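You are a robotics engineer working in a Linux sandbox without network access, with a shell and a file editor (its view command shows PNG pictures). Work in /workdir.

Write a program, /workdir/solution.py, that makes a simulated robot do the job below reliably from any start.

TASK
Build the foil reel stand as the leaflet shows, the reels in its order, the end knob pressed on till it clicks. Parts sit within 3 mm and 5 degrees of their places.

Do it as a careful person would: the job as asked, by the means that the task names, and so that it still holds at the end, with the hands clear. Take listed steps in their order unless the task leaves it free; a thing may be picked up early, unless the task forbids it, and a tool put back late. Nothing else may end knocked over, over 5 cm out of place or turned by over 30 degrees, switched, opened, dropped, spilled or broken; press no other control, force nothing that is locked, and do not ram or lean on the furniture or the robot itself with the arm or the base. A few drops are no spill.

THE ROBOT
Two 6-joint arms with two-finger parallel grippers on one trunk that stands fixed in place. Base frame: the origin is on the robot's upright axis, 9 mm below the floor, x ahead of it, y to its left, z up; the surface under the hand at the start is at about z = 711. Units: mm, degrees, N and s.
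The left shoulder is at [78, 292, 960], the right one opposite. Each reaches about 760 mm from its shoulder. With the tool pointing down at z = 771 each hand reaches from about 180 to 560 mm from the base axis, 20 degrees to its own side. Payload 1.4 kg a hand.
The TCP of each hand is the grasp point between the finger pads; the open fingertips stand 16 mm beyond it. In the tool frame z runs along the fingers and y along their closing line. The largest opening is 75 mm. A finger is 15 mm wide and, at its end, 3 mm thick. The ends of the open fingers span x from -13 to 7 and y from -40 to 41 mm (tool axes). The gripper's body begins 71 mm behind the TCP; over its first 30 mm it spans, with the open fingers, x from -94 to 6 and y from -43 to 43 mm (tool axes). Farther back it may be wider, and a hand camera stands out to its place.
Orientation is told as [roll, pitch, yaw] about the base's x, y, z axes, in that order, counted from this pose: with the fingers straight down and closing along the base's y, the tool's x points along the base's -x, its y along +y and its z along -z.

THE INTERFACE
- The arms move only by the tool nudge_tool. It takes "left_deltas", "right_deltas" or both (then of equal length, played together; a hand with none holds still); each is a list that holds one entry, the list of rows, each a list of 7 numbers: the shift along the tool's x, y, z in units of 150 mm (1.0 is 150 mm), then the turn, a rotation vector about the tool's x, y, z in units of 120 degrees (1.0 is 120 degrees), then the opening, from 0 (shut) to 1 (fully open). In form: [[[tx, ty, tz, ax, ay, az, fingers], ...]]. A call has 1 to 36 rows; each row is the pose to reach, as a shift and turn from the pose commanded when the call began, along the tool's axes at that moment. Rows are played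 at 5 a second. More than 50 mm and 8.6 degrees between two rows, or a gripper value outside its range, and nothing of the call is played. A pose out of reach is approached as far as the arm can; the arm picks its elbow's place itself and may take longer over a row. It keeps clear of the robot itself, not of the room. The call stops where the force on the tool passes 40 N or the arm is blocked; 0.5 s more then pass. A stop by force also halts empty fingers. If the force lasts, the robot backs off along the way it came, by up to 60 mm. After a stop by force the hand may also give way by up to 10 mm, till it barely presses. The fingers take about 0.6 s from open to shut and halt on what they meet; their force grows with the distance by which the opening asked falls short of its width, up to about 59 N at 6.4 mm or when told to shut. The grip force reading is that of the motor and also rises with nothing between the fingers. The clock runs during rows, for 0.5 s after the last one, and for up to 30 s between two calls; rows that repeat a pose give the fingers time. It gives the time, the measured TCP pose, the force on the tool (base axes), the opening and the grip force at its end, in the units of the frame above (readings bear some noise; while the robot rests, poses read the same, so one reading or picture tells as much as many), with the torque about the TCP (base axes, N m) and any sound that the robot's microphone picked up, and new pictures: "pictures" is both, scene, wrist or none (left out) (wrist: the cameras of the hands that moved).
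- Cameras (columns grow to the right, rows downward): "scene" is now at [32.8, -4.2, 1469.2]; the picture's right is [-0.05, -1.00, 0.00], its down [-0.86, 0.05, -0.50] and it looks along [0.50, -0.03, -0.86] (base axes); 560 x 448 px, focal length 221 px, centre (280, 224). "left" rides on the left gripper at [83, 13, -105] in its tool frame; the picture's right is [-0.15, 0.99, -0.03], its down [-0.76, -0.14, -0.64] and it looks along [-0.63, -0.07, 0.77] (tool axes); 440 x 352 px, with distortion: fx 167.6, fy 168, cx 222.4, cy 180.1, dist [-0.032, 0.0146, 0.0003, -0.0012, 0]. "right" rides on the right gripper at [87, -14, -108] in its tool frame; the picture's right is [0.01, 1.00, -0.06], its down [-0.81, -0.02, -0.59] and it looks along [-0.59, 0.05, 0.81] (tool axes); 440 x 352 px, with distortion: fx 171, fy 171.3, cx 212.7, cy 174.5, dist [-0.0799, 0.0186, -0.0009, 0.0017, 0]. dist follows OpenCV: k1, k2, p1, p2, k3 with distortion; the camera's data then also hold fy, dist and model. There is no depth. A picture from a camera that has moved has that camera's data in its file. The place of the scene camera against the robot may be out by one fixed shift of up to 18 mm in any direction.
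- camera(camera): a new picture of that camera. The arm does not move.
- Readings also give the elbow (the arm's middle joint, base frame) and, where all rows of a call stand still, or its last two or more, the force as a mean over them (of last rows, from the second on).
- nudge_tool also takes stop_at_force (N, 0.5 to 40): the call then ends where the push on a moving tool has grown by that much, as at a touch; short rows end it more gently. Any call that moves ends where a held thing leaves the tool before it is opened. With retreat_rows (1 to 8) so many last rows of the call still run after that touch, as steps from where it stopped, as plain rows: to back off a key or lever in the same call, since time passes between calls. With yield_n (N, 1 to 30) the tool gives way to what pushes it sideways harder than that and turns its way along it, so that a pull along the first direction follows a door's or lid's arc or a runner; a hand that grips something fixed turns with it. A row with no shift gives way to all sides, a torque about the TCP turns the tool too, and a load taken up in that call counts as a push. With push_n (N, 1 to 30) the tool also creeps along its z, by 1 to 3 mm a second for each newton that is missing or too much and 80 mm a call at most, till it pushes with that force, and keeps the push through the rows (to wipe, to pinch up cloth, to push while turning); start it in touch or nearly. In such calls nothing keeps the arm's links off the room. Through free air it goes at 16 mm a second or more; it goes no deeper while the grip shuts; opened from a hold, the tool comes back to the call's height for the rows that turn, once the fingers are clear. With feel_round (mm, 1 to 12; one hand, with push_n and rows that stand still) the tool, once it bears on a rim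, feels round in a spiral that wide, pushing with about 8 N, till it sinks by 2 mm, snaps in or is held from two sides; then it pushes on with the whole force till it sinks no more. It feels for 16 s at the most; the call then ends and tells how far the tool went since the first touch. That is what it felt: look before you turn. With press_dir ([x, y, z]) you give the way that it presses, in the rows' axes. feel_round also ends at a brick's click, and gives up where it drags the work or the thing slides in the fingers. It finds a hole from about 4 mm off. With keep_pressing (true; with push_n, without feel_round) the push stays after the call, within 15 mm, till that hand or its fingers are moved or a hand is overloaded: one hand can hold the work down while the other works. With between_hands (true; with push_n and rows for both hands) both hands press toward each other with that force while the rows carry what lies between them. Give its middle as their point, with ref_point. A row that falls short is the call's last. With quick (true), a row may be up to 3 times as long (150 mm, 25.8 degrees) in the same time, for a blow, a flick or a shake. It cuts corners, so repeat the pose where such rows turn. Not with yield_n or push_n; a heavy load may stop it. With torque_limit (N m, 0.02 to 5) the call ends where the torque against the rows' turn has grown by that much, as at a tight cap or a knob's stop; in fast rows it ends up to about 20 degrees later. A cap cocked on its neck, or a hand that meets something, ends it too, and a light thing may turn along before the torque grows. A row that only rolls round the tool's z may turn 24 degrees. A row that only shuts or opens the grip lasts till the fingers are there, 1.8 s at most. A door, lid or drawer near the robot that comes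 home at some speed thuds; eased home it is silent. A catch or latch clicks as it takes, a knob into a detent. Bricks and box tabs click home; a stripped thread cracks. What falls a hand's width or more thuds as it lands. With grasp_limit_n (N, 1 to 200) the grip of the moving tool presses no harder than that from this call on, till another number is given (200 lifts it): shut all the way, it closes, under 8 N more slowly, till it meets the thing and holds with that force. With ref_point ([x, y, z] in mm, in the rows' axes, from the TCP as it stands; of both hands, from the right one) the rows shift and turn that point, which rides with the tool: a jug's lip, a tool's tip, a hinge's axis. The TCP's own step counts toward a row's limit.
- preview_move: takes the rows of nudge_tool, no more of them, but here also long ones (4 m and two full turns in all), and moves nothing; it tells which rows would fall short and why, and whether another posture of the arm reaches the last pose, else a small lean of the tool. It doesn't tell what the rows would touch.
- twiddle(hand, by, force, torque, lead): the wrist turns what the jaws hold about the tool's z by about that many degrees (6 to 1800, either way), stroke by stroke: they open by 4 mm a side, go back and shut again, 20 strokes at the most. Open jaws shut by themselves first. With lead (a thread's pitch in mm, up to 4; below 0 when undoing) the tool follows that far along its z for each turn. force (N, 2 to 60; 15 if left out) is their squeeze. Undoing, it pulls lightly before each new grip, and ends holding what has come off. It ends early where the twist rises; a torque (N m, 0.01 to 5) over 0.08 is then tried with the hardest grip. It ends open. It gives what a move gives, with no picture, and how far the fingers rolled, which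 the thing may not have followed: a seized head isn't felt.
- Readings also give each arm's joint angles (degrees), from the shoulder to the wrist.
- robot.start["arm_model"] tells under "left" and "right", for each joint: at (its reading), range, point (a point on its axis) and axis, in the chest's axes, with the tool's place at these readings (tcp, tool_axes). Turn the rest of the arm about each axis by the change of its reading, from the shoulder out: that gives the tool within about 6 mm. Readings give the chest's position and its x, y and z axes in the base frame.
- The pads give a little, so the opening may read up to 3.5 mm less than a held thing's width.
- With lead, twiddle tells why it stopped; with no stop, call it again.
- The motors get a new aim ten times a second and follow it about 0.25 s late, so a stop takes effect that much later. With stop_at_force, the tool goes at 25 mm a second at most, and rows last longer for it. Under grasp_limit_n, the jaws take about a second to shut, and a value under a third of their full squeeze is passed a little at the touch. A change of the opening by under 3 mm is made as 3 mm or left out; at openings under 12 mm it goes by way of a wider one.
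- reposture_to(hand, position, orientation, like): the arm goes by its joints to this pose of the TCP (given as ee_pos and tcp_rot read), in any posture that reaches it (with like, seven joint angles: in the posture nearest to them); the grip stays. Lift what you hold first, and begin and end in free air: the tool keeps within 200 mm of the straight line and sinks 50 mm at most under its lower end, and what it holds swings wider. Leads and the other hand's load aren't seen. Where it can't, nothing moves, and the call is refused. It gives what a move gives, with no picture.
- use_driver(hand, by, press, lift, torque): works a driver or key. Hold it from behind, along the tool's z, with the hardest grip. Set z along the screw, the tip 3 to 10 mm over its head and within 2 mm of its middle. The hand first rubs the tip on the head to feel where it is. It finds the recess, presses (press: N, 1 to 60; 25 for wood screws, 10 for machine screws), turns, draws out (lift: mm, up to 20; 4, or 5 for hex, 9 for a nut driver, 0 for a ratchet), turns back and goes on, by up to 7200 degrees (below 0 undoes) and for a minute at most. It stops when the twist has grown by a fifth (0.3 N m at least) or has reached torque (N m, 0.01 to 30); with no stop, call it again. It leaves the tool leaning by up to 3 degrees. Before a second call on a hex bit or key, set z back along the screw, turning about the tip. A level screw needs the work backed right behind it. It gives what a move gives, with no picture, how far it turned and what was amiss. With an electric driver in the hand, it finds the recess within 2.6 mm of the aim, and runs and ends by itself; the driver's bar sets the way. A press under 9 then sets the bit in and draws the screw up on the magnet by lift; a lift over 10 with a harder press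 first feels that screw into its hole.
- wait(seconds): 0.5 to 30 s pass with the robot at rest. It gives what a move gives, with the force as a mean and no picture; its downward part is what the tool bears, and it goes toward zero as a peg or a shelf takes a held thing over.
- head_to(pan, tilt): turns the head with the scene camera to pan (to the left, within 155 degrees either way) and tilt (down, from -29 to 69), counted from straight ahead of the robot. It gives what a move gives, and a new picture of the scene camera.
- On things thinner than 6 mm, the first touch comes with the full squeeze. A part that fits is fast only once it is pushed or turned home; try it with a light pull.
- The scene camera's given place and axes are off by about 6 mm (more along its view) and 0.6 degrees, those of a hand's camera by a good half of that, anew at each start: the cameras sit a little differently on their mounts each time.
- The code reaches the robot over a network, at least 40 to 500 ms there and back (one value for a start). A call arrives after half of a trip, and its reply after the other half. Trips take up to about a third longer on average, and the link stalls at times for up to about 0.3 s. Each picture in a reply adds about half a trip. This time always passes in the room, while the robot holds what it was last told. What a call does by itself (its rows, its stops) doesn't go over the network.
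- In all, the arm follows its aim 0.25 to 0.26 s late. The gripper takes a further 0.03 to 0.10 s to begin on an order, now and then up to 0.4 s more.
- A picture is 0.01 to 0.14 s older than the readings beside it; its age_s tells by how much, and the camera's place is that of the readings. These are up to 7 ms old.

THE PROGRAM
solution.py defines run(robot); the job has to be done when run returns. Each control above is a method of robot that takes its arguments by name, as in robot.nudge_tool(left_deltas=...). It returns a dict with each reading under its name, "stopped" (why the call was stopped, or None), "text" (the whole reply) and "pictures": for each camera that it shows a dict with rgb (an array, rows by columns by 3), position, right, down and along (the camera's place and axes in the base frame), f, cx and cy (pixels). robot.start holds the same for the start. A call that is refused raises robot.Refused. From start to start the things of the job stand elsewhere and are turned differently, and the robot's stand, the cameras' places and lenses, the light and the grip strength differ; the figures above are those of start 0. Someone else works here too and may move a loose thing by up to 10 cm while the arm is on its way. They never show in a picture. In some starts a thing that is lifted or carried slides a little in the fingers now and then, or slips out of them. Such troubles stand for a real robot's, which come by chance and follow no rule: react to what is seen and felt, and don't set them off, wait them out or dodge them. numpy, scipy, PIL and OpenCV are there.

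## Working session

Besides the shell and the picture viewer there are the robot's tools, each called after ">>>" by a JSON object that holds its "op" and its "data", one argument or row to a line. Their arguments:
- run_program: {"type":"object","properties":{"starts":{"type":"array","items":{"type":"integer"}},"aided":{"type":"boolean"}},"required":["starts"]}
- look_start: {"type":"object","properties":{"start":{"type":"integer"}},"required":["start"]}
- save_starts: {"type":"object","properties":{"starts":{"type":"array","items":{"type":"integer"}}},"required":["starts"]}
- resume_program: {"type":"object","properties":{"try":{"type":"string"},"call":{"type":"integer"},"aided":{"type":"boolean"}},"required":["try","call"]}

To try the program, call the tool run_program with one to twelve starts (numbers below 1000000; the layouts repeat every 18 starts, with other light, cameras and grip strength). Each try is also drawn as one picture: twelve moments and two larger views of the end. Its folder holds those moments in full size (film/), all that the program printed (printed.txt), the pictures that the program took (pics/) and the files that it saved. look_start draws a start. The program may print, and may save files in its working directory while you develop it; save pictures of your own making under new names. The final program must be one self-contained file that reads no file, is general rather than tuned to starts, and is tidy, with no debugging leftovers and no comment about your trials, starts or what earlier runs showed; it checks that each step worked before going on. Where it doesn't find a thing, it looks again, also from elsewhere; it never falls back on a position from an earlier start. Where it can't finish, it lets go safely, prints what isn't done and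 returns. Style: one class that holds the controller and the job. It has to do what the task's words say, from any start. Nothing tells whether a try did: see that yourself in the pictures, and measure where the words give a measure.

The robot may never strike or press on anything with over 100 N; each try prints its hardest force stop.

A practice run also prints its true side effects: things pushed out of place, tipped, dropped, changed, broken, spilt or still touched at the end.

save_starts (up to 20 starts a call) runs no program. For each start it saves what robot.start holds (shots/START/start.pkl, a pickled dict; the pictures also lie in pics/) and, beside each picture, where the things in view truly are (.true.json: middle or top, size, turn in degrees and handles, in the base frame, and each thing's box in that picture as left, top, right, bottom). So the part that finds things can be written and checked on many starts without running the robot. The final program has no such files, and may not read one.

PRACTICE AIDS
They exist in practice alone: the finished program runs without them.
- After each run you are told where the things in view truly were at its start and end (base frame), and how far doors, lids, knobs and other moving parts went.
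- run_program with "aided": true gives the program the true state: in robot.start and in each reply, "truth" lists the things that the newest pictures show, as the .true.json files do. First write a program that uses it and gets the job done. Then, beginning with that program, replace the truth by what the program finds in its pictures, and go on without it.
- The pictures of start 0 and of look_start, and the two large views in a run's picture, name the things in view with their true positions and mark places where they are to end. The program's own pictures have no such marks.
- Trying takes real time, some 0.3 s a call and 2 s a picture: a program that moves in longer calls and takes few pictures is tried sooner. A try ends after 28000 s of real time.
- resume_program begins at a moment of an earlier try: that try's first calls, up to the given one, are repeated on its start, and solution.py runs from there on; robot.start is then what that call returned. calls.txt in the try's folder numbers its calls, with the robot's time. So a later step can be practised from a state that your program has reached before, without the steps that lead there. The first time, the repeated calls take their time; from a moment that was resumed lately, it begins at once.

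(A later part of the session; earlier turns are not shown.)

```bash
cd /workdir && cat src/plan.py src/parts.py
```

```text
# Planning. Hands, arms and what they carry count as balls: x, y, z and radius.
# For each kind of part: the grip's force, its weight (N), how high above it the hand comes and goes,
# and how far it is drawn straight out of its seat.
HANDLING = {'base': (200, 2.8, 55, 25), 'cheek': (200, 0.5, 68, 35), 'spindle': (200, 1.2, 45, 30), 'knob': (200, 0.1, 45, 25),
            'bar': (200, 0.5, 45, 35), **dict.fromkeys(REELS, (15, 0.6, 70, 30))}
HANDLING = {kind: SimpleNamespace(**dict(zip(('force', 'weight', 'hover', 'lift'), row))) for kind, row in HANDLING.items()}
SPARE_OPENING = 15.0
HANDS = {'spindle': ['right'], 'knob': ['left']}
AXIS_Z = BASE_TOP + HOLE_Z - HOLE_R + SHAFT_R
TROUGH_Z = RAIL_TOP + np.sqrt(REEL_R ** 2 - RAIL_IN ** 2)
REEL_PITCH = 32.0
HEAD_X = POCKET_X + CHEEK_A


def hand_balls(gap):
    balls = [(-44, 0, z, 33) for z in (-115, -140, -165)] + [(88, 0, -112, 28), (45, 0, -125, 20), (10, 0, -130, 20)]
    balls += list(product((-82, -63, -44, -25, -6), (-31, -10, 10, 31), [-83], [13])) + list(product(range(-84, 8, 15), range(-30, 31, 15), [-71], [8]))
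    for z in (14.5, 9, 3, -4, -12, -21, -31, -42, -58):
        near, far, radius = (np.interp(-z, (-16, 13, 40, 55), column) for column in ((7, 8, 10, 12), (-8, -26, -49, -92), (1.6, 3.2, 7.5, 11.5)))
        along = np.linspace(far + radius, near - radius, int((near - far) / max(4, 1.6 * radius)))
        balls += list(product(along, (-gap / 2 - radius, gap / 2 + radius), [z], [radius]))
    return np.array(balls, float)


def part_balls(item, spacing=9):
    """Small balls that cover a part's outline, in its own frame."""
    points = np.vstack([edge_points(thing(item.kind, pose(), item.scale), eye, spacing)[0] for eye in (1000 * Y, 1000 * Z)])
    points = points[np.unique(np.round(2 * points / spacing), axis=0, return_index=True)[1]]
    return np.c_[points, np.zeros(len(points))]


def carry_balls(frames, balls):
    centres = carry(frames, balls[..., :3])
    return np.concatenate([centres, np.broadcast_to(balls[..., 3:], centres.shape[:-1] + (1,))], -1)


def arm_balls(arm, q):
    """The balls of an arm, its hand and what that holds, at a stack of joint readings."""
    points, _, tools = chain(arm.hand, q + bend(arm, q, arm.errors))
    shares = np.linspace(0, 1, 6)[:, None]
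    links = np.concatenate([points[:, k, None] * (1 - shares) + points[:, k + 1, None] * shares for k in (1, 2, 3)], 1)[:, 2:]
    foot = mount(arm.hand, arm.errors)
    balls = [np.dstack([carry(foot, links), np.full(links.shape[:2], 42)]), carry_balls(foot @ tools, hand_balls(arm.gap))]
    if arm.held:
        balls.append(carry_balls(foot @ tools @ arm.grip, part_balls(arm.held)))
    return np.concatenate(balls, 1)


def clearance(balls, items, table=True):
    """For each set of balls, its distance to the table and these things, up to 40 mm."""
    flat = balls.reshape(-1, 4)
    least = np.minimum(flat[:, 2] - flat[:, 3], 40) if table else np.full(len(flat), 40.0)
    for item in items:
        local = carry(inverse(placed(item)), flat[:, :3])
        corners = np.vstack([body.corners for body in item.shape])
        near = np.nonzero(np.maximum(corners.min(0) - local, local - corners.max(0)).max(1) * item.scale - flat[:, 3] < least)[0]
        for body in item.shape:
            if not body.painted:
                apart = (local[near] @ body.planes[:, :3].T + body.planes[:, 3]).max(1) * item.scale - flat[near, 3]
                least[near] = np.minimum(least[near], apart)
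    return least.reshape(balls.shape[:-1]).min(-1)


def balls_apart(balls, others):
    """For each set of balls, its distance to one other set."""
    distance, nearest = cKDTree(others[:, :3]).query(balls[..., :3], k=4)
    return (distance - others[nearest, 3] - balls[..., 3:]).min((-1, -2))


def tool_of(arm):
    return true_poses(arm, arm.errors)[0]


def hand_of(arm):
    return SimpleNamespace(kind='hand', pose=tool_of(arm), scale=1.0, shape=hand_shape(arm.gap))


def limbs_of(arm):
    points = carry(mount(arm.hand, arm.errors), chain(arm.hand, arm.q + bend(arm, arm.q, arm.errors))[0])
    tool = tool_of(arm)
    links = [(points[k], points[k + 1], 48) for k in (1, 2, 3)] + [(carry(tool, (0, 0, -125)), carry(tool, (80, 0, -115)), 26)]
    shape = [rod('hand', start - radius * unit(end - start), end + radius * unit(end - start), radius) for start, end, radius in links]
    return SimpleNamespace(kind='hand', pose=pose(), scale=1.0, shape=shape)


def readings_for(arm, tools):
    """The joint readings at which the tool truly has these poses over the table."""
    true = joints_for(arm.hand, inverse(mount(arm.hand, arm.errors)) @ tools)
    return true - bend(arm, true - bend(arm, true, arm.errors), arm.errors)


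def strain(arm, tools):
    """A cost that grows as the joints near their limits."""
    q = joints_for(arm.hand, inverse(mount(arm.hand, arm.errors)) @ tools) - arm.errors[:6]
    margin = np.minimum(q - LOW, HIGH - q) - 5
    return np.where(margin.min(-1) > 0, 2 * np.exp(-np.abs(margin) / 10).sum(-1) + stretch(q) / 25, np.inf)


def crowding(room, least=-0.5):
    """A cost that grows as the clearance shrinks."""
    return np.where(room > least, 2 * np.exp(-np.abs(room - least) / 2.5), np.inf)


def raised(frames, height):
    return pose(Z * height) @ frames


def level(frame):
    """A round part's frame, rolled about its own axis until its z points up."""
    return frame @ turned(X, np.degrees(np.arctan2(-frame[2, 1], frame[2, 2])))


def likenesses(kind):
    """The turns that leave a part looking the same, with a cost for each."""
    rolls = (0, -12, 12, -24, 24) if kind in (*REELS, 'knob', 'spindle') else [0]
    pairs = np.array(list(product(rolls, [0] if kind in ('base', 'knob', 'spindle') else [0, 180])))
    return turned(X, pairs[:, 0]) @ turned(Z, pairs[:, 1]), (pairs[:, 0] / 30) ** 2


def grasps(item):
    """The ways to hold a part: the tool's poses in its frame, the widths that are gripped, and their costs."""
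    rows = [((x, 0, 10), 0, pitch, 2 * REEL_R, (pitch / 40 + 0.2) ** 2) for x, pitch in zip((5, 3.5, 2.5, 1.5, 0.5, 0.5, 3), range(20, -41, -10))]
    if item.kind == 'base':
        wall = BASE_A - POCKET_X - POCKET_A
        rows = [((x, 0, BASE_TOP + 18.5), yaw, pitch, 2 * RAIL_OUT, abs(pitch + 15) / 100 + abs(x) / 20)
                for x, yaw, pitch in product((0, -20, 20), (0, 180), (15, 0, -15, -30))]
        rows += [((s * (BASE_A - wall / 2), 0, BASE_TOP + 3), yaw, pitch, wall, 1.5) for s, yaw, pitch in product((-1, 1), (-90, 90), (-10, -25, -40))]
    if item.kind == 'bar':
        rows = [((x, 0, 10.5), 0, pitch, 2 * BAR_B, abs(pitch + 15) / 100 + abs(x) / 30)
                for x, pitch in product((0, -25, 25, -50, 50), (25, 10, 0, -15, -30, -42))]
    if item.kind == 'cheek':
        rows = [((0, 0, 60), 90, pitch, 2 * CHEEK_A, abs(pitch + 15) / 100) for pitch in (25, 10, -5, -15, -25, -35, -48)]
    if item.kind == 'spindle':
        rows = [((18.5, 0, 5), 180, pitch, 2 * HEAD_R, (pitch + 70) / 50) for pitch in (-38, -45)]
        rows += [((16.5, 0, 5), 0, pitch, 2 * HEAD_R, (32 - pitch) / 50) for pitch in (12, 22, 32)]
    if item.kind == 'knob':
        rows = [((-7, 0, 12), 0, pitch, 2 * KNOB_R, (pitch + 45) / 50) for pitch in (-30, -38, -45)]
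    return SimpleNamespace(tools=np.array([pose(np.multiply(at, item.scale), tool_axes(0, pitch, yaw)) for at, yaw, pitch, _, _ in rows]),
                           widths=np.array([row[3] * item.scale for row in rows]), costs=np.array([row[4] for row in rows]))


def pinched(grip, planned):
    """A part's pose in the tool's frame once the pads have squared it as in the planned grip."""
    return moved(pose(), change_to(pose(), grip @ inverse(planned)) * [1, 0, 1, 0, 1, 0]) @ planned


def viewpoints(arm, target, sight):
    """Postures, with their costs, in which the hand's camera has a point in plain view."""
    rows = np.array(list(product((-35, 0, 35), (-65, -50, -30, -10, 10), range(-150, 151, 25), (170, 210, 260))))
    axes = turn(np.outer(rows[:, 2], Z)) @ turn(np.outer(rows[:, 1], Y)) @ turn(np.outer(rows[:, 0], X)) @ DOWN
    lines = axes @ unit(np.array([-0.35, 0, 0.94]))
    tools = pose(target - rows[:, 3:] * lines - axes @ arm.eye[:3, 3], axes)
    costs = strain(arm, tools) + 12 * (1 - lines @ sight) + rows[:, 3] / 80
    return zip(costs[costs < 12], readings_for(arm, tools[costs < 12]))


def seats(order, scale):
    """For each step, the part's name and its poses in the stand's frame: seated, and two on its way in."""
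    steps = [('base', 0, 0, 20 * Z, 40 * Z)] + [(f'cheek {k}', s * POCKET_X, BASE_TOP, 20 * Z, 45 * Z) for k, s in ((1, 1), (2, -1))]
    steps += [(order[k], x, TROUGH_Z, aside * X + 4 * Z, aside * X + 105 * Z) for k, x, aside in ((0, -48.5, 7), (3, 49.3, -7), (2, 17.5, -6), (1, -15.5, 0))]
    steps += [('spindle', HEAD_X, AXIS_Z, 100 * X, (SHAFT + 20) * X), ('knob', -HEAD_X - KNOB_HALF - 1, AXIS_Z, -30 * X, 35 * (Z - X)),
              ('bar', 0, BASE_TOP + CHEEK_TOP + BAR_C, 22 * Z, 40 * Z)]
    return [(name, pose(scale * (np.array([x, 0, z]) + [0 * Z, near, far]))) for name, x, z, near, far in steps]


def grasp_balls(width):
    return np.vstack([hand_balls(width + SPARE_OPENING), hand_balls(width + 3)])


def hold_costs(arm, item, frames, obstacles):
    """For each of a part's likenesses and each grasp, the cost of holding it at all these frames."""
    (turns, costs), holds = likenesses(item.kind), grasps(item)
    tools = frames[:, None, None] @ turns[:, None] @ holds.tools
    costs = costs[:, None] + holds.costs / 2 + (strain(arm, tools).max(0) if arm else 0)
    within = np.isfinite(costs)
    if within.any():
        balls = carry_balls(tools[:, within], np.array([grasp_balls(width) for width in holds.widths])[np.nonzero(within)[1]])
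        costs[within] += crowding(clearance(balls, [other for other in obstacles if other is not item]).min(0))
        costs[within] += crowding(clearance(balls, [other for other in obstacles if other.kind in ('trunk', 'leaflet')], False).min(0), 12)
    return costs


def pick_costs(arm, item, frame, obstacles):
    return hold_costs(arm, item, np.array([frame, raised(frame, HANDLING[item.kind].hover)]), obstacles)


def free_places(item, obstacles, depth, yaws):
    """Poses on the table at which a thing has room, and their costs."""
    rows = np.array(list(product(range(240, 620, 20), range(-440, 441, 20), [item.pose[2, 3]], yaws)))
    places = pose(rows[:, :3]) @ turned(Z, rows[:, 3])
    outline = carry_balls(places, part_balls(item, 25))
    inside = sample(depth, (outline[..., 1::-1] - GRID[0, 0, ::-1]) / CELL).min(1)
    costs = crowding(np.minimum(clearance(outline, [other for other in obstacles if other is not item], False), inside) / 3, 4)
    return places[np.isfinite(costs)], costs[np.isfinite(costs)]


def move_costs(arms, item, start, places, obstacles):
    """For each place, the cost of bringing a thing there from its start in one grip."""
    holds, least = likenesses(item.kind)[0][:, None] @ grasps(item).tools, np.full(len(places), np.inf)
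    for arm in arms.values():
        picks = pick_costs(arm, item, start, obstacles).min(0)
        for g in np.nonzero(np.isfinite(picks))[0]:
            tools = places[:, None] @ holds[:, g]
            least = np.minimum(least, picks[g] + np.maximum(strain(arm, tools), strain(arm, raised(tools, 55))).min(1))
    return least


def choose_site(arms, things, steps, depth):
    """The cost and the base's pose at which all these steps are easiest."""
    base = things['base']
    sites, totals = free_places(base, things.values(), depth, range(-130, -49, 10))
    totals = np.r_[0, totals + 1 + np.minimum(move_costs(arms, base, base.pose, sites, things.values()), 3)]
    sites = np.concatenate([base.pose[None], sites])
    built, waiting, choices = [thing('base', pose(), base.scale)], [item for item in things.values() if item is not base], []
    for name, frames in steps:
        item = things[name]
        waiting, turns, holds = [other for other in waiting if other is not item], likenesses(item.kind)[0], grasps(item)
        tools = frames[::2, None, None] @ turns[:, None] @ holds.tools
        own, options = hold_costs(None, item, frames, built), []
        for arm in [arms[hand] for hand in HANDS.get(item.kind, SIDE)]:
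            picks = pick_costs(arm, item, item.pose, waiting)
            options += [(own[k, g] + picks[:, g].min() + strain(arm, sites[:, None] @ tools[:, k, g]).max(1), tools[:, k, g],
                         item.pose @ turns[picks[:, g].argmin()] @ holds.tools[g]) for k, g in np.argwhere(np.isfinite(own + picks.min(0)))]
        costs = np.array([option[0] for option in options] or [np.full(len(sites), np.inf)])
        totals = totals + costs.min(0)
        choices.append((grasp_balls(holds.widths[0]), options, costs, list(built), waiting))
        built.append(thing(item.kind, frames[0], base.scale))
    for index in np.argsort(totals)[:np.isfinite(totals).sum()]:
        for balls, options, costs, built, waiting in choices:
            _, tools, pick = options[costs[:, index].argmin()]
            if min(clearance(carry_balls(sites[index] @ tools, balls), waiting, False).min(),
                   clearance(carry_balls(inverse(sites[index]) @ pick, balls), built, False)) < 14:
                break
        else:
            TRACE.append([c[2][:, index].min() for c in choices])
            return totals[index], sites[index]
    return np.inf, None

TRACE=[]

# Models of the parts at full size; a start's parts are these times one scale. In the stand's frame
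# x runs from the knob to the spindle's head, z is up, and the green edge lies at -y.
BASE_A, BASE_B, BASE_TOP, STRIPE, STRIPE_LOW = 105.0, 55.0, 20.0, 49.0, 12.0
RAIL_TOP, RAIL_IN, RAIL_OUT, RAIL_END = 30.0, 16.0, 24.0, 64.0
POCKET_X, POCKET_A, POCKET_B, TENON_B = 73.5, 8.8, 20.8, 20.0
CHEEK_A, CHEEK_B, TENON, CHEEK_TOP, PEG_TOP, PEG_R, HOLE_Z, HOLE_R = 8.0, 28.0, 16.0, 78.0, 96.0, 4.0, 36.0, 6.9
REEL_R, REEL_HALF, CORE_R, BORE_R = 28.0, 15.0, 11.3, 7.5
SHAFT, SHAFT_R, HEAD, HEAD_R, CONE = 180.0, 6.0, 24.0, 13.0, 8.0
KNOB_HALF, KNOB_R, SOCKET_R = 11.0, 13.0, 6.3
BAR_A, BAR_B, BAR_C, EYE_R = 92.0, 13.0, 9.0, 5.0
SHEET = pose((0, 0, 6), turn(X * 60))
COLOURS = {
    'cloth': (185, 185, 185), 'brown': (112, 82, 62), 'pocket': (42, 30, 20), 'green': (72, 136, 65), 'wood': (198, 176, 126),
    'hole': (80, 65, 42), 'yellow': (215, 196, 130), 'red': (110, 14, 28), 'copper': (130, 58, 18), 'dark': (54, 27, 15),
    'silver': (140, 141, 141), 'core': (130, 98, 66), 'blue': (50, 80, 144), 'socket': (18, 35, 70), 'black': (45, 46, 46),
    'steel': (161, 162, 162), 'hand': (65, 65, 66), 'paper': (222, 222, 205), 'ink': (72, 50, 36)}
MATERIALS = list(COLOURS)
REELS = ('red', 'copper', 'dark', 'silver')


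def solid(material, corners, lines=(), rings=(), tube=None, painted=False):
    """A convex body with the edges that show on it; a painted one only colours a surface."""
    corners = np.array(corners, float)
    planes = np.unique(ConvexHull(corners).equations.round(6), axis=0)
    return SimpleNamespace(material=MATERIALS.index(material), corners=corners, planes=planes, lines=list(lines), rings=list(rings),
                           tube=tube, painted=painted, middle=corners.mean(0),
                           radius=norm(corners - corners.mean(0), axis=1).max())


def box(material, xs, ys, zs, painted=False, plain=False):
    corners = np.array([[x, y, z] for x in xs for y in ys for z in zs], float)
    pairs = [(a, b) for a in range(8) for b in range(a) if a ^ b in (1, 2, 4) and not (painted and (a & b & 1) == 0)]
    return solid(material, corners, [] if plain else [(corners[a], corners[b]) for a, b in pairs], painted=painted)


def circle(centre, axis, radius, count):
    first = unit(np.cross(axis, Y))
    angles = np.arange(count)[:, None] * 2 * np.pi / count
    return centre + radius * (np.cos(angles) * first + np.sin(angles) * np.cross(axis, first))


def rod(material, start, end, radius, end_radius=None, painted=False, rims=(0, 1)):
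    ends, radii = np.array([start, end], float), (radius, end_radius or radius)
    axis = unit(ends[1] - ends[0])
    corners = np.vstack([circle(at, axis, r, 32 if radius > 20 else 20) for at, r in zip(ends, radii)])
    return solid(material, corners, rings=[(ends[k], axis, radii[k]) for k in rims], tube=None if painted else (ends, radii), painted=painted)


def bore(material, half, radius, middle=(0, 0, 0), axis=X):
    return rod(material, middle - half * axis, middle + half * axis, radius, painted=True)


def shape_of(kind):
    if kind == 'base':
        shape = [box('brown', (-105, 105), (-BASE_B, BASE_B), (0, BASE_TOP)),
                 box('green', (-104.9, 104.9), (-BASE_B - 0.05, -STRIPE), (STRIPE_LOW, BASE_TOP + 0.05), True, True)]
        shape[1].lines = [(np.array([-104, -STRIPE, BASE_TOP]), np.array([104, -STRIPE, BASE_TOP]))]
        for s in (-1, 1):
            shape += [box('brown', (-RAIL_END, RAIL_END), (s * RAIL_IN, s * RAIL_OUT), (BASE_TOP, RAIL_TOP)),
                      box('pocket', (s * POCKET_X - POCKET_A, s * POCKET_X + POCKET_A), (-POCKET_B, POCKET_B), (19, BASE_TOP + 0.05), True)]
        return shape
    if kind == 'cheek':
        return [box('wood', (-CHEEK_A, CHEEK_A), (-CHEEK_B, CHEEK_B), (0, CHEEK_TOP)),
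                box('wood', (-CHEEK_A, CHEEK_A), (-TENON_B, TENON_B), (2 - TENON, 0)),
                box('wood', (2 - CHEEK_A, CHEEK_A - 2), (2 - TENON_B, TENON_B - 2), (-TENON, 0)),
                rod('wood', Z * CHEEK_TOP, Z * (PEG_TOP - 3), PEG_R, rims=()),
                rod('wood', Z * (PEG_TOP - 3), Z * PEG_TOP, PEG_R, 2.0, rims=(1,)), bore('hole', CHEEK_A + 0.05, HOLE_R, Z * HOLE_Z)]
    if kind in REELS:
        return [rod(kind, -X * REEL_HALF, X * REEL_HALF, REEL_R), bore('core', REEL_HALF + 0.05, CORE_R), bore('pocket', REEL_HALF + 0.1, BORE_R)]
    if kind == 'spindle':
        return [rod('steel', -X * (SHAFT - CONE), X * 0, SHAFT_R, rims=(1,)), rod('black', X * 0, X * HEAD, HEAD_R),
                rod('steel', -X * (SHAFT - CONE), -X * SHAFT, SHAFT_R, 2.4, rims=(1,))]
    if kind == 'knob':
        return [rod('blue', -X * KNOB_HALF, X * KNOB_HALF, KNOB_R), rod('socket', X * 0, X * (KNOB_HALF + 0.05), SOCKET_R, painted=True, rims=(1,))]
    if kind == 'bar':
        return [box('yellow', (-BAR_A, BAR_A), (-BAR_B, BAR_B), (-BAR_C, BAR_C))] + [bore('hole', BAR_C + 0.05, EYE_R, X * s * POCKET_X, Z) for s in (-1, 1)]
    if kind == 'leaflet':
        flat = [box('paper', (-215, 215), (0, 308), (-2, 0)), box('ink', (108, 200), (42, 90), (-1, 0.05), True)]
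        return [solid(MATERIALS[body.material], carry(SHEET, body.corners), carry(SHEET, body.lines), painted=body.painted) for body in flat]
    if kind == 'trunk':
        return [box('hand', (-70, 165), (-415, 415), (845, 895))]
    if kind == 'cheek rack':
        return [box('black', (-60, 60), (-35, 35), (0, 20))]
    if kind == 'reel rack':
        return [box('black', (-134, 134), (-26, 26), (0, 4))] + [box('black', (-134, 134), (s * 18, s * 26), (4, 12.5)) for s in (-1, 1)]
    if kind == 'knob rack':
        return [box('black', (-16, 16), (-16.5, 16.5), (0, 3))] + [box('black', (-16, 16), (s * 9.5, s * 16.5), (3, 8.5)) for s in (-1, 1)]
    return [box('black', (-197, 12), (-16, 16), (0, 4))] + [
        box('black', (x - 6, x + 6), (s * 6.5, s * 16), (4, 21)) for x in (-117, -33) for s in (-1, 1)]


def finger_shape(gap, side):
    """One finger in the tool's frame: its pointed end, its middle and its root."""
    def corners(*rows):
        return np.array([[x, side * (gap / 2 + y), z] for z, near, far, thick in rows for x in (near, far) for y in (0, thick)])

    tip, pad, neck, root, heel = (16, 5, -3, 3.2), (-13, 8, -26, 6.5), (-40, 10, -49, 15.5), (-55, 12, -92, 23), (-68, 12, -92, 23)
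    return [solid('hand', corners(tip, pad)), solid('hand', corners(pad, neck)), solid('hand', corners(neck, root, heel))]


def hand_shape(gap):
    return finger_shape(gap, 1) + finger_shape(gap, -1) + [
        box('hand', (-94, 3), (-43, 43), (-95, -71), plain=True), box('hand', (-45, 11), (-gap / 2 - 22, 38 - gap / 2), (-76, -63), plain=True),
        solid('hand', rod('hand', (-44, 0, -95), (-44, 0, -200), 31).corners)]


def thing(kind, frame, scale=1.0):
    return SimpleNamespace(kind=kind, pose=frame, scale=scale, shape=shape_of(kind))


def placed(item):
    """The matrix that takes a model's points to the table's frame."""
    return item.pose @ np.diag([item.scale] * 3 + [1.0])


def cast(items, origin, directions):
    """For each unit ray: the distance to the first surface, its material, and the number of its thing."""
    distance = origin[2] / np.maximum(-directions[:, 2], 1e-6)
    material, owner = np.zeros(len(directions), int), np.full(len(directions), -1)
    for number, item in enumerate(items):
        start, along = carry(inverse(item.pose), origin) / item.scale, directions @ item.pose[:3, :3]
        for body in item.shape:
            offset = body.middle - start
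            near = np.nonzero(offset @ offset - (along @ offset) ** 2 < body.radius ** 2)[0]
            if len(near) == 0:
                continue
            rate = along[near] @ body.planes[:, :3].T
            reach = -item.scale * (body.planes[:, :3] @ start + body.planes[:, 3]) / np.where(rate == 0, 1e-12, rate)
            enter, leave = np.where(rate < 0, reach, -np.inf).max(1), np.where(rate >= 0, reach, np.inf).min(1)
            hit = (enter < leave) & (enter > 0) & (enter < distance[near])
            distance[near[hit]], material[near[hit]], owner[near[hit]] = enter[hit], body.material, number
    return distance, material, owner


def edge_points(item, eye, spacing):
    """Points on a thing's edges and outlines as seen from eye, with the edges' directions."""
    eye = carry(inverse(item.pose), eye) / item.scale
    points, tangents = [], []
    for body in item.shape:
        lines = list(body.lines)
        if body.tube:
            ends, radii = body.tube
            axis = unit(ends[1] - ends[0])
            across = np.cross(axis, eye - ends[0])
            away = norm(across)
            cosine = (radii[0] + (radii[1] - radii[0]) * ((eye - ends[0]) @ axis) / norm(ends[1] - ends[0])) / max(away, 1e-6)
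            if abs(cosine) < 0.95:
                outward = [cosine * np.cross(across, axis) / away + s * np.sqrt(1 - cosine ** 2) * across / away for s in (-1, 1)]
                lines += [(ends[0] + radii[0] * out, ends[1] + radii[1] * out) for out in outward]
        for start, end in lines:
            count = max(1, int(norm(end - start) / spacing))
            points.append(start + (np.arange(count)[:, None] + 0.5) / count * (end - start))
            tangents.append(np.tile(unit(end - start), (count, 1)))
        for centre, axis, radius in body.rings:
            points.append(circle(centre, axis, radius, max(8, int(8 * radius / spacing))))
            tangents.append(np.cross(axis, points[-1] - centre) / radius)
    return carry(placed(item), np.vstack(points)), np.vstack(tangents) @ item.pose[:3, :3].T
```

```bash
cd /workdir && cat src/find.py src/fit.py; cat tmp/dry.py
```

```text
# Finding things: the colours of all views are laid on level planes and matched with a thing's footprint.
# A footprint lists patches: materials, height, middle, half size and weight.
LOG_OPPONENT = np.array([[0.333, 0.333, 0.333], [0.707, -0.707, 0], [0.408, 0.408, -0.816]], np.float32)
CELL = 3.0
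GRID = np.stack(np.meshgrid(np.arange(100, 1060, CELL), np.arange(-760, 680, CELL), indexing='ij'), -1)
RACK_SLOTS = (-93, -31, 31, 93)


def stands_out(materials, height, half, middle=(0, 0), weight=1.0):
    return [(materials, height, middle, half, weight), (materials, height, middle, np.add(half, 20), -0.8 * weight)]


def printed(material, places, weight):
    return [(material, z, (x, y), (8, 4), weight) for x, y, z in carry(SHEET, np.c_[places, np.zeros(len(places))])]


FOOTPRINTS = {
    'base': stands_out('brown', 15, (98, 50)) + [('green', 17, (0, -51), (95, 4), 0.5)],
    'bar': stands_out('yellow', 12, (87, 11)),
    'knob': stands_out('blue', 17, (10, 10)),
    'cheek rack': stands_out('black', 8, (56, 32), weight=0.4) + [
        patch for x in (-34, 34) for z in (40, 85) for patch in stands_out('wood', z, (6, 24), (x, 0), 0.2)],
    'reel rack': stands_out('black', 5, (128, 24), weight=0.8) + [('red copper dark', 35, (x, 0), (12, 22), 0.2) for x in RACK_SLOTS],
    'spindle rack': stands_out('black', 3, (100, 15), (-90, 0), 2.0) + [('black', 22, (12, 0), (10, 10), 0.3), ('steel', 22, (-88, 0), (80, 4), 0.15)],
    'leaflet': printed('blue', [(-169, 62), (-118, 128)], 0.2) + printed('ink', [(-154, 195), (30, 50), (154, 83), (154, 50)], 0.1) + printed(
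        'paper', [(-160, 160), (154, 160), (50, 115), (154, 115), (50, 20), (154, 20)], 0.05)}


def likeness(view, material):
    """How well each pixel's colour suits a material, from 0 to 1."""
    if material not in view.likeness:
        wanted = LOG_OPPONENT @ np.log(np.array(COLOURS[material]) + 15.0)
        hue, tint = unit(wanted[1:]), norm(wanted[1:])
        scales = np.array([0.25 + 0.3 * tint, 0.05 + 0.22 * tint, 0.03 + 0.1 * tint])
        axes = np.array([[1, 0, 0], [0, hue[0], hue[1]], [0, -hue[1], hue[0]]]) / scales[:, None]
        apart = (((np.log(view.even + 15) @ LOG_OPPONENT.T - wanted) @ axes.T) ** 2).sum(2)
        view.likeness[material] = (1 / (1 + (apart / 7) ** 3)).astype(np.float32)
    return view.likeness[material]


def unhidden(view, items):
    """The pixels in which none of these things shows."""
    pixels = pixel_grid(view, 4)
    owner = cast(items, view.pose[:3, 3], unit(rays(view, pixels)) @ view.pose[:3, :3].T)[2].reshape(pixels.shape[:2])
    return cv2.resize((owner < 0).astype(np.float32), None, fx=4, fy=4)


def search(views, footprint, known, allowed, count=1):
    """The best places on the table for a footprint, with their scores, leaving out what known things hide."""
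    masks = [unhidden(view, known + view.hands) for view in views]
    levels = {}
    for materials, height in {patch[:2] for patch in footprint}:
        total, weights = 0, 0.5
        for view, mask in zip(views, masks):
            pixels = project(view, np.dstack([GRID, np.full(GRID.shape[:2], height)]))
            weight = sample(mask, pixels) * in_picture(view, pixels) * (1 if view.state else 3)
            total = total + weight * sample(np.max([likeness(view, name) for name in materials.split()], 0), pixels)
            weights = weights + weight
        levels[materials, height] = np.square(total / weights).astype(np.float32)
    reach = CELL * (1 + max(norm(np.abs(middle) + half) for _, _, middle, half, _ in footprint) // CELL)
    around = np.stack(np.meshgrid(*[np.arange(-reach, reach + 1, CELL)] * 2, indexing='ij'), -1)
    yaws, scores = np.arange(0, 360, 5 if reach > 60 else 90), []
    for yaw in yaws:
        local, kernels = around @ turn(Z * yaw)[:2, :2], dict.fromkeys(levels, 0)
        for materials, height, middle, half, weight in footprint:
            inside = np.clip((half - np.abs(local - middle)) / CELL + 0.5, 0, 1).prod(2)
            kernels[materials, height] += weight * inside / inside.sum()
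        scores.append(allowed * sum(cv2.filter2D(levels[key], -1, kernel, borderType=cv2.BORDER_CONSTANT) for key, kernel in kernels.items()))
    scores, found = np.array(scores), []
    for _ in range(count):
        k, i, j = np.unravel_index(scores.argmax(), scores.shape)
        found.append((scores[k, i, j], pose(np.r_[GRID[i, j], 0], turn(Z * yaws[k]))))
        scores[np.cos(np.radians(yaws - yaws[k])) > 0.8, max(i - 8, 0):i + 9, max(j - 8, 0):j + 9] = 0
    return found


def table_depth(marks):
    """How far each cell of the grid lies inside the part of the table whose spots were seen."""
    inner = marks[[len(near) > 3 for near in cKDTree(marks).query_ball_point(marks, 36)]]
    sides = ConvexHull(inner).equations
    return -(GRID @ sides[:, :2].T + sides[:, 2]).max(2)


def colour_score(views, material, points):
    """How well the colour at each of these points suits a material, over all views."""
    pixels = [project(view, points) for view in views]
    seen = np.array([in_picture(view, at) for view, at in zip(views, pixels)])
    return (seen * [sample(likeness(view, material), at) for view, at in zip(views, pixels)]).sum(0) / (seen.sum(0) + 0.1)


def socket_score(views, frame):
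    """How much darker than its rim the middle of a knob's face is, beyond what shade explains."""
    points, score = carry(frame, np.vstack([X * KNOB_HALF, circle(X * KNOB_HALF, X, 9.5, 8)])), 0.0
    for view in views:
        pixels, facing = project(view, points), unit(view.pose[:3, 3] - points[0]) @ frame[:3, 0]
        if facing > 0.25 and in_picture(view, pixels).all() and sample(likeness(view, 'blue'), pixels[1:]).mean() > 0.4:
            light = sample(view.even, pixels).mean(1) + 5
            score += facing * (0.85 - light[0] / np.median(light[1:]))
    return score


def group_of(kind, frame, scale, views):
    """The things, by name, that a footprint at this place stands for."""
    members = {kind: (kind, 0, 0)}
    if kind == 'bar':
        members = {'bar': ('bar', 0, BAR_C * scale)}
    if kind == 'knob':
        members = {'knob': ('knob', 0, 17.3 * scale), 'knob rack': ('knob rack', 0, 0)}
    if kind == 'cheek rack':
        members.update({f'cheek {k + 1}': ('cheek', x * scale, 4 + TENON * scale) for k, x in enumerate((-35, 35))})
    if kind == 'spindle rack':
        members['spindle'] = ('spindle', 0, 21.2 * scale)
    if kind == 'reel rack':
        points = carry(frame, list(product(RACK_SLOTS, (-15, 0, 15), (35, 45, 55))))
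        scores = np.array([colour_score(views, name, points).reshape(4, -1).mean(1) for name in REELS])
        slots = max(permutations(range(4)), key=lambda order: scores[range(4), order].sum())
        members.update({name: (name, RACK_SLOTS[slot], 34.6 * scale) for name, slot in zip(REELS, slots)})
    return {name: thing(sort, frame @ pose((x, 0, z)), scale) for name, (sort, x, z) in members.items()}


def find_group(views, kind, known, allowed, scale):
    """The things of this kind that the views bear out best, or an empty dict."""
    best, found = 0.0, {}
    places = search(views, FOOTPRINTS[kind], known, allowed, 3 if kind.endswith('rack') else 1)
    for (score, frame), yaw in product(places, range(0, 180, 30) if kind == 'knob' else [0]):
        group = group_of(kind, frame @ turned(Z, yaw), scale, views)
        items = list(group.values())
        fit_things(views, items, known, spread_of(7, 7, 0, 0, 0, 12 if kind == 'knob' else 3), 3 if kind in ('base', 'leaflet') else 1e-3)
        parts = [item for item in items if not item.kind.endswith('rack')]
        fits = [fit_things(views, [item], known + [other for other in items if other is not item],
                           spread_of(1.5, 1.5, 0.5 * (len(items) > 1), 0, 0, 1.5)) for item in parts]
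        borne = score * sum(fit.share ** 2 * fit.count for fit in fits)
        if score > 0.15 and min(fit.share for fit in fits) > 0.5 and borne > best:
            best, found = borne, group
    if 'knob' in found:
        found['knob'].pose = max(found['knob'].pose @ turned(Z, [0, 180]), key=lambda frame: socket_score(views, frame))
    return found


def read_order(views, leaflet, others):
    """The reels' order in the leaflet's third and seventh picture, and how clearly it beats the next."""
    inks = np.array([(0.55, 0.19, 0.22), (0.71, 0.35, 0.22), (0.36, 0.24, 0.19), (0.8, 0.77, 0.77)])
    misfit = np.zeros((4, 4))
    for height in (215.0, 79.0):
        places = [(31.5 + 12.2 * k, height - 2.8 * k, 0.5) for k in range(4)] + [(80, height + 28, 0.5)]
        points = carry(placed(leaflet) @ SHEET, places)
        for view in views:
            eye, pixels = view.pose[:3, 3], project(view, points)
            pitch = norm(pixels[1] - pixels[0])
            free = cv2.erode(unhidden(view, others + view.hands), np.ones((9, 9)))
            if in_picture(view, pixels, 2).all() and (sample(free, pixels) > 0.9).all() and (eye - points[0]) @ leaflet.pose[:3, 1] < 0:
                colours = sample(blur(view.rgb, max(0.3, pitch / 8)), pixels)
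                misfit += min(pitch / 8, 1) ** 2 * np.minimum(norm(((colours[:4] / (colours[4] + 1))[:, None] - inks) @ OPPONENT.T, axis=2), 0.3)
    ranked = sorted((misfit[range(4), order].sum(), order) for order in permutations(range(4)))
    return [REELS[k] for k in ranked[0][1]], (ranked[1][0] - ranked[0][0]) / (ranked[0][0] + 0.3)

# Fitting models to pictures by their edges. Brightness counts less than hue, as the cloth is spotted in grey.
OPPONENT = np.array([[0.2, 0.2, 0.2], [0.8, -0.8, 0], [0.45, 0.45, -0.9]], np.float32)
PALETTE = np.array(list(COLOURS.values()), float)
STEP = 0.5


def balance(view):
    """Evens out a picture's light and colour cast by the cloth between its spots."""
    white = np.percentile(view.rgb, 85, axis=(0, 1)) + 1
    if len(view.spots) > 5:
        between = on_level(view.pose, view.spots)[:, None] + circle(np.zeros(3), Z, 12.5, 9)
        colours = np.median(sample(view.rgb, project(view, between)), 1) + 1
        unclipped = colours[colours.max(1) <= max(245, np.percentile(colours.max(1), 20))]
        nearness = 1 / (1 + (norm(pixel_grid(view, 8)[:, :, None] - pixels_of(view, view.spots), axis=3) / 30) ** 2) ** 2
        light = cv2.resize(nearness @ colours.mean(1) / nearness.sum(2), view.rgb.shape[1::-1])
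        white = np.median(unclipped / unclipped.mean(1, keepdims=True), 0) * light[..., None]
    view.even = view.rgb * (185 / white).astype(np.float32)
    view.opponent, view.likeness = blur(view.even @ OPPONENT.T, 0.6), {}


def edge_probes(view, items, others, reach):
    """Visible edge points of some things, and how much each offset across the edge looks like it."""
    eye = view.pose[:3, 3]
    found = [edge_points(item, eye, max(2.0, 2.2 * norm(item.pose[:3, 3] - eye) / view.focal[0])) for item in items]
    points, tangents = (np.vstack(column) for column in zip(*found))
    pixels = project(view, points)
    along = project(view, points + 0.1 * tangents) - pixels
    size = norm(along, axis=1) * 10 * norm(points - eye, axis=1) / view.focal[0]
    keep = in_picture(view, pixels, 3) & (size > 0.1) & (points[:, 2] > -1)
    if keep.sum() < 4:
        return None
    points, pixels, along, size = points[keep], pixels[keep], unit(along[keep]), size[keep]
    normals = along[:, ::-1] * [1, -1]
    beside = pixels + np.array([-0.35, 0.35, -1.8, 1.8, -4, 4])[:, None, None] * normals
    distance, material, _ = (a.reshape(6, -1) for a in cast(items + others, eye, unit(rays(view, beside)) @ view.pose[:3, :3].T))
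    colours = (PALETTE @ OPPONENT.T)[material]
    jump = colours[1] - colours[0]
    keep = distance[:2].min(0) > norm(points - eye, axis=1) * 0.97
    keep &= (material[0] == material[2]) & (material[1] == material[3]) & (material[0] != material[1])
    if items[0].kind != 'hand':
        keep &= (material != MATERIALS.index('hand'))[:4].all(0) | (material[:2] == MATERIALS.index('hand')).any(0)
    if keep.sum() < 4:
        return None
    points, pixels, along, normals, jump, size, material = (a[keep] for a in (points, pixels, along, normals, jump, size, material.T))
    offsets = np.arange(-reach - 1, reach + 1.01, STEP)
    line = pixels[:, None] + offsets[:, None] * normals[:, None]
    profile = sum(sample(view.opponent, line + shift * along[:, None]) for shift in (-0.9, 0, 0.9)) / 3
    slope = profile[:, 2:] - profile[:, :-2]
    # Where hue differs, light and shade may turn the step in brightness either way.
    hued = norm(jump[:, 1:], axis=1) > 25
    vague = ~hued & (norm(jump, axis=1) < 35)
    signed = np.einsum('nkc,nc->nk', slope, unit(jump * np.where(hued[:, None], [0.3, 1, 1], 1)))
    response = np.where(vague[:, None], norm(slope, axis=2), np.maximum(signed, 0))
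    strength = response / (response + np.maximum(0.07 * norm(jump, axis=1, keepdims=True), 4))
    peak = np.zeros(response.shape, bool)
    peak[:, 1:-1] = (response[:, 1:-1] > response[:, :-2]) & (response[:, 1:-1] >= response[:, 2:]) & (strength[:, 1:-1] > 0.3)
    before, after = np.roll(response, 1, 1), np.roll(response, -1, 1)
    at = offsets[1:-1] + STEP * np.clip((after - before) / (2 * np.maximum(2 * response - before - after, 1e-6)), -1, 1)
    by_point = np.stack([((project(view, points + 0.1 * axis) - pixels) * normals).sum(1) * 10 for axis in (X, Y, Z)], 1)
    return dict(points=points, by_point=by_point, strength=strength, merit=strength * peak, at=at, pixels=pixels, normals=normals,
                weight=np.minimum(size, 1) * np.where(vague, 0.3, 1))


def best_guess(slope, probes, spread):
    """The change of pose, drawn from this spread, that puts the most edges where the pictures have them."""
    draws = np.random.default_rng(0).standard_normal((400, len(spread)))
    strength, middle, mean = probes['strength'], probes['strength'].shape[1] // 2, np.zeros(len(spread))
    for width in (3.0, 2.0, 1.0, 0.6):
        smooth = np.pad(cv2.GaussianBlur(strength ** 2, (15, 1), width), ((0, 0), (1, 1)))
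        tries = np.vstack([mean, mean + draws @ np.linalg.cholesky(spread).T])
        column = np.clip(np.rint(slope @ tries.T / STEP).astype(int) + middle + 1, 0, smooth.shape[1] - 1)
        best = tries[np.argsort(-probes['weight'] @ np.take_along_axis(smooth, column, 1))[:16]]
        mean, spread = best[0], np.cov(best.T) + 0.05 * spread
    return mean


def fit_things(views, items, others, spread, scale_spread=1e-3):
    """Moves some things, as one body, onto their edges in the views.

    spread is the covariance of the first thing's shift and turn. Gives the share of the edge points
    that are borne out, their number, and the covariance that is left.
    """
    prior = np.diag(np.r_[np.full(6, 1e-6), scale_spread ** 2])
    prior[:6, :6] += spread
    total, result = np.zeros(7), SimpleNamespace(share=0.0, count=0, spread=spread, change=np.zeros(6))
    for reach, width in ((14, 1.0), (6, 0.15), (3, 0), (3, 0)):
        found = [p for p in (edge_probes(view, items, others + view.hands, reach) for view in views) if p]
        if not found:
            break
        probes = {key: np.concatenate([p[key] for p in found]) for key in found[0]}
        origin, by_point, rows = items[0].pose[:3, 3].copy(), probes['by_point'], np.arange(len(probes['at']))
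        slope = np.c_[by_point, np.radians(np.cross(probes['points'] - origin, by_point)),
                      ((probes['points'] - origin * [1, 1, 0]) * by_point).sum(1) / 100]
        change = best_guess(slope, probes, prior * width) if width else np.zeros(7)
        for gate in (1.5, 1.0, 0.7, 0.5):
            apart = probes['at'] - (slope @ change)[:, None]
            merit = probes['merit'] ** 2 / (1 + (apart / gate / 1.5) ** 2) ** 2
            pick = merit.argmax(1)
            weight = probes['weight'] * merit[rows, pick] / 0.45 ** 2
            firmness = slope.T @ (slope * weight[:, None]) + inverse(prior)
            change = np.linalg.solve(firmness, slope.T @ (weight * probes['at'][rows, pick]) - np.linalg.solve(prior, total))
        total += change
        motion = moved(pose(origin), change[:6]) @ pose(-origin)
        for item in items:
            item.pose = motion @ moved(item.pose, np.r_[(item.pose[:3, 3] - origin * [1, 1, 0]) * change[6] / 100, 0, 0, 0])
            item.scale *= 1 + change[6] / 100
        borne = (np.abs(apart[rows, pick]) < 0.9) & (probes['merit'][rows, pick] > 0.4)
        result = SimpleNamespace(share=np.average(borne, weights=probes['weight']), count=probes['weight'].sum(),
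                                 spread=inverse(firmness)[:6, :6], change=total[:6], probes=probes, apart=apart[rows, pick], borne=borne)
    return result


def spread_of(*deviations, axes=None):
    """A pose's covariance from six deviations along these axes."""
    basis = np.kron(np.eye(2), np.eye(3) if axes is None else axes[:3, :3])
    return basis @ np.diag(np.square(deviations)) @ basis.T

from lib import *
import traceback
class Fake:
    def __init__(s): s.cmd={h:forward(h,posture(h,PARK)) for h in SIDE}; s.q={h:posture(h,PARK) for h in SIDE}; s.gap=dict.fromkeys(SIDE,75.); s.n=0; s.t=0
    def reply(s):
        r=dict(text='',stopped=None,time=s.t)
        for h,q in s.q.items():
            T=forward(h,q); r.update({h+'_joint angles':np.insert(q,2,0),h+'_ee_pos':T[:3,3],h+'_tcp_rot':Rotation.from_matrix(T[:3,:3]@DOWN).as_euler('xyz',degrees=True),h+'_finger_gap':s.gap[h],h+'_force':np.zeros(3)})
        return r
    def nudge_tool(s,**o):
        s.n+=1
        for h in SIDE:
            if h+'_deltas' in o:
                R=np.array(o[h+'_deltas'][0]); C=s.cmd[h]@pose(R[:,:3]*150,turn(R[:,3:6]*120)); d=change_to(np.concatenate([s.cmd[h][None],C[:-1]]),C)
                assert len(R)<=36 and norm(d[:,:3],axis=1).max()<50 and norm(d[:,3:],axis=1).max()<8.6 and 0<=R[0,6]<=1
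                for a in joints_for(h,C): s.q[h]=np.clip(s.q[h],a-LAG[0]*[.7,1,1,.93,.93,.93],a-LAG[1]*[.7,1,1,.93,.93,.93])
                s.cmd[h]=C[-1]; s.gap[h]=R[-1,6]*75 or s.w[h]
        s.t+=len(R)*.2+.7
        return s.reply()
    def reposture_to(s,hand,**o): s.q[hand]=np.delete(o['like'],2); s.cmd[hand]=forward(hand,s.q[hand]); return s.reply()
class Dry(Builder):
    def look(s,arm): s.looks+=1; return None
    def refit(s,items,views,*d,**k): return SimpleNamespace(change=np.zeros(6),share=1,count=50,spread=np.zeros((6,6)))
    def choose_hold(s,item,*a):
        r=super().choose_hold(item,*a); s.robot.w[r[0].hand]=r[2]; s.out.append('%s:%s%d'%(item.kind[:3],r[0].hand[0],round(-np.degrees(np.arcsin(r[1][2,0])))*-1)+('e' if item.kind=='base' and r[2]<30 else '')); return r
    def settle(s,*a,**k): return 0
    def observe(s,*a):
        r=super().observe(*a); s.out+=[] if r else ['NOVIEW']; return r
    def glide(s,routes,*a,**k):
        for h,r in routes.items():
            m=np.minimum(np.array(r)-LOW,HIGH-np.array(r)).min()
            if m<2: s.out.append('LIM%.0f'%m)
        return super().glide(routes,*a,**k)
    def travel(s,arm,goal):
        r=s.room(arm,goal[None])[0]
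        if r<6: s.out.append('ROOM%.0f'%r)
        return super().travel(arm,goal)
for h in HANDLING.values(): h.weight=0
for n in map(int,sys.argv[2:]):
    B=survey_of(n); b=Dry.__new__(Dry); b.robot=Fake(); b.robot.w={}; b.things=pickle.load(open(f'tmp/T{n}.pkl','rb')); b.things['trunk']=thing('trunk',pose(B.arms['left'].errors[12:15]))
    b.arms=B.arms; b.depth=table_depth(B.marks); b.scale=b.things['base'].scale; b.stand=[b.things['base']]; b.clicks=0; b.looks=0; b.out=[]; t0=time.time()
    for h,a in b.arms.items(): vars(a).update(q=posture(h,PARK),aim=posture(h,PARK),sure=True,burden=np.zeros(3),burden_at=np.zeros(3),lag=LAG.copy(),kick=np.ones((2,6)))
    b.steps=seats(['red','silver','copper','dark'] if n%2 else ['copper','silver','red','dark'],b.scale)
    try:
        for k in range(int(sys.argv[1])+1): b.do_step(k)
    except Trouble as e: b.out.append('TROUBLE '+str(e))
    site=b.stand[0].pose; print(n,'%d,%d,%d'%(*site[:2,3],turn_of(site)[2]),*b.out,'| %d calls %ds cpu %d'%(b.robot.n,b.robot.t,time.time()-t0))
```

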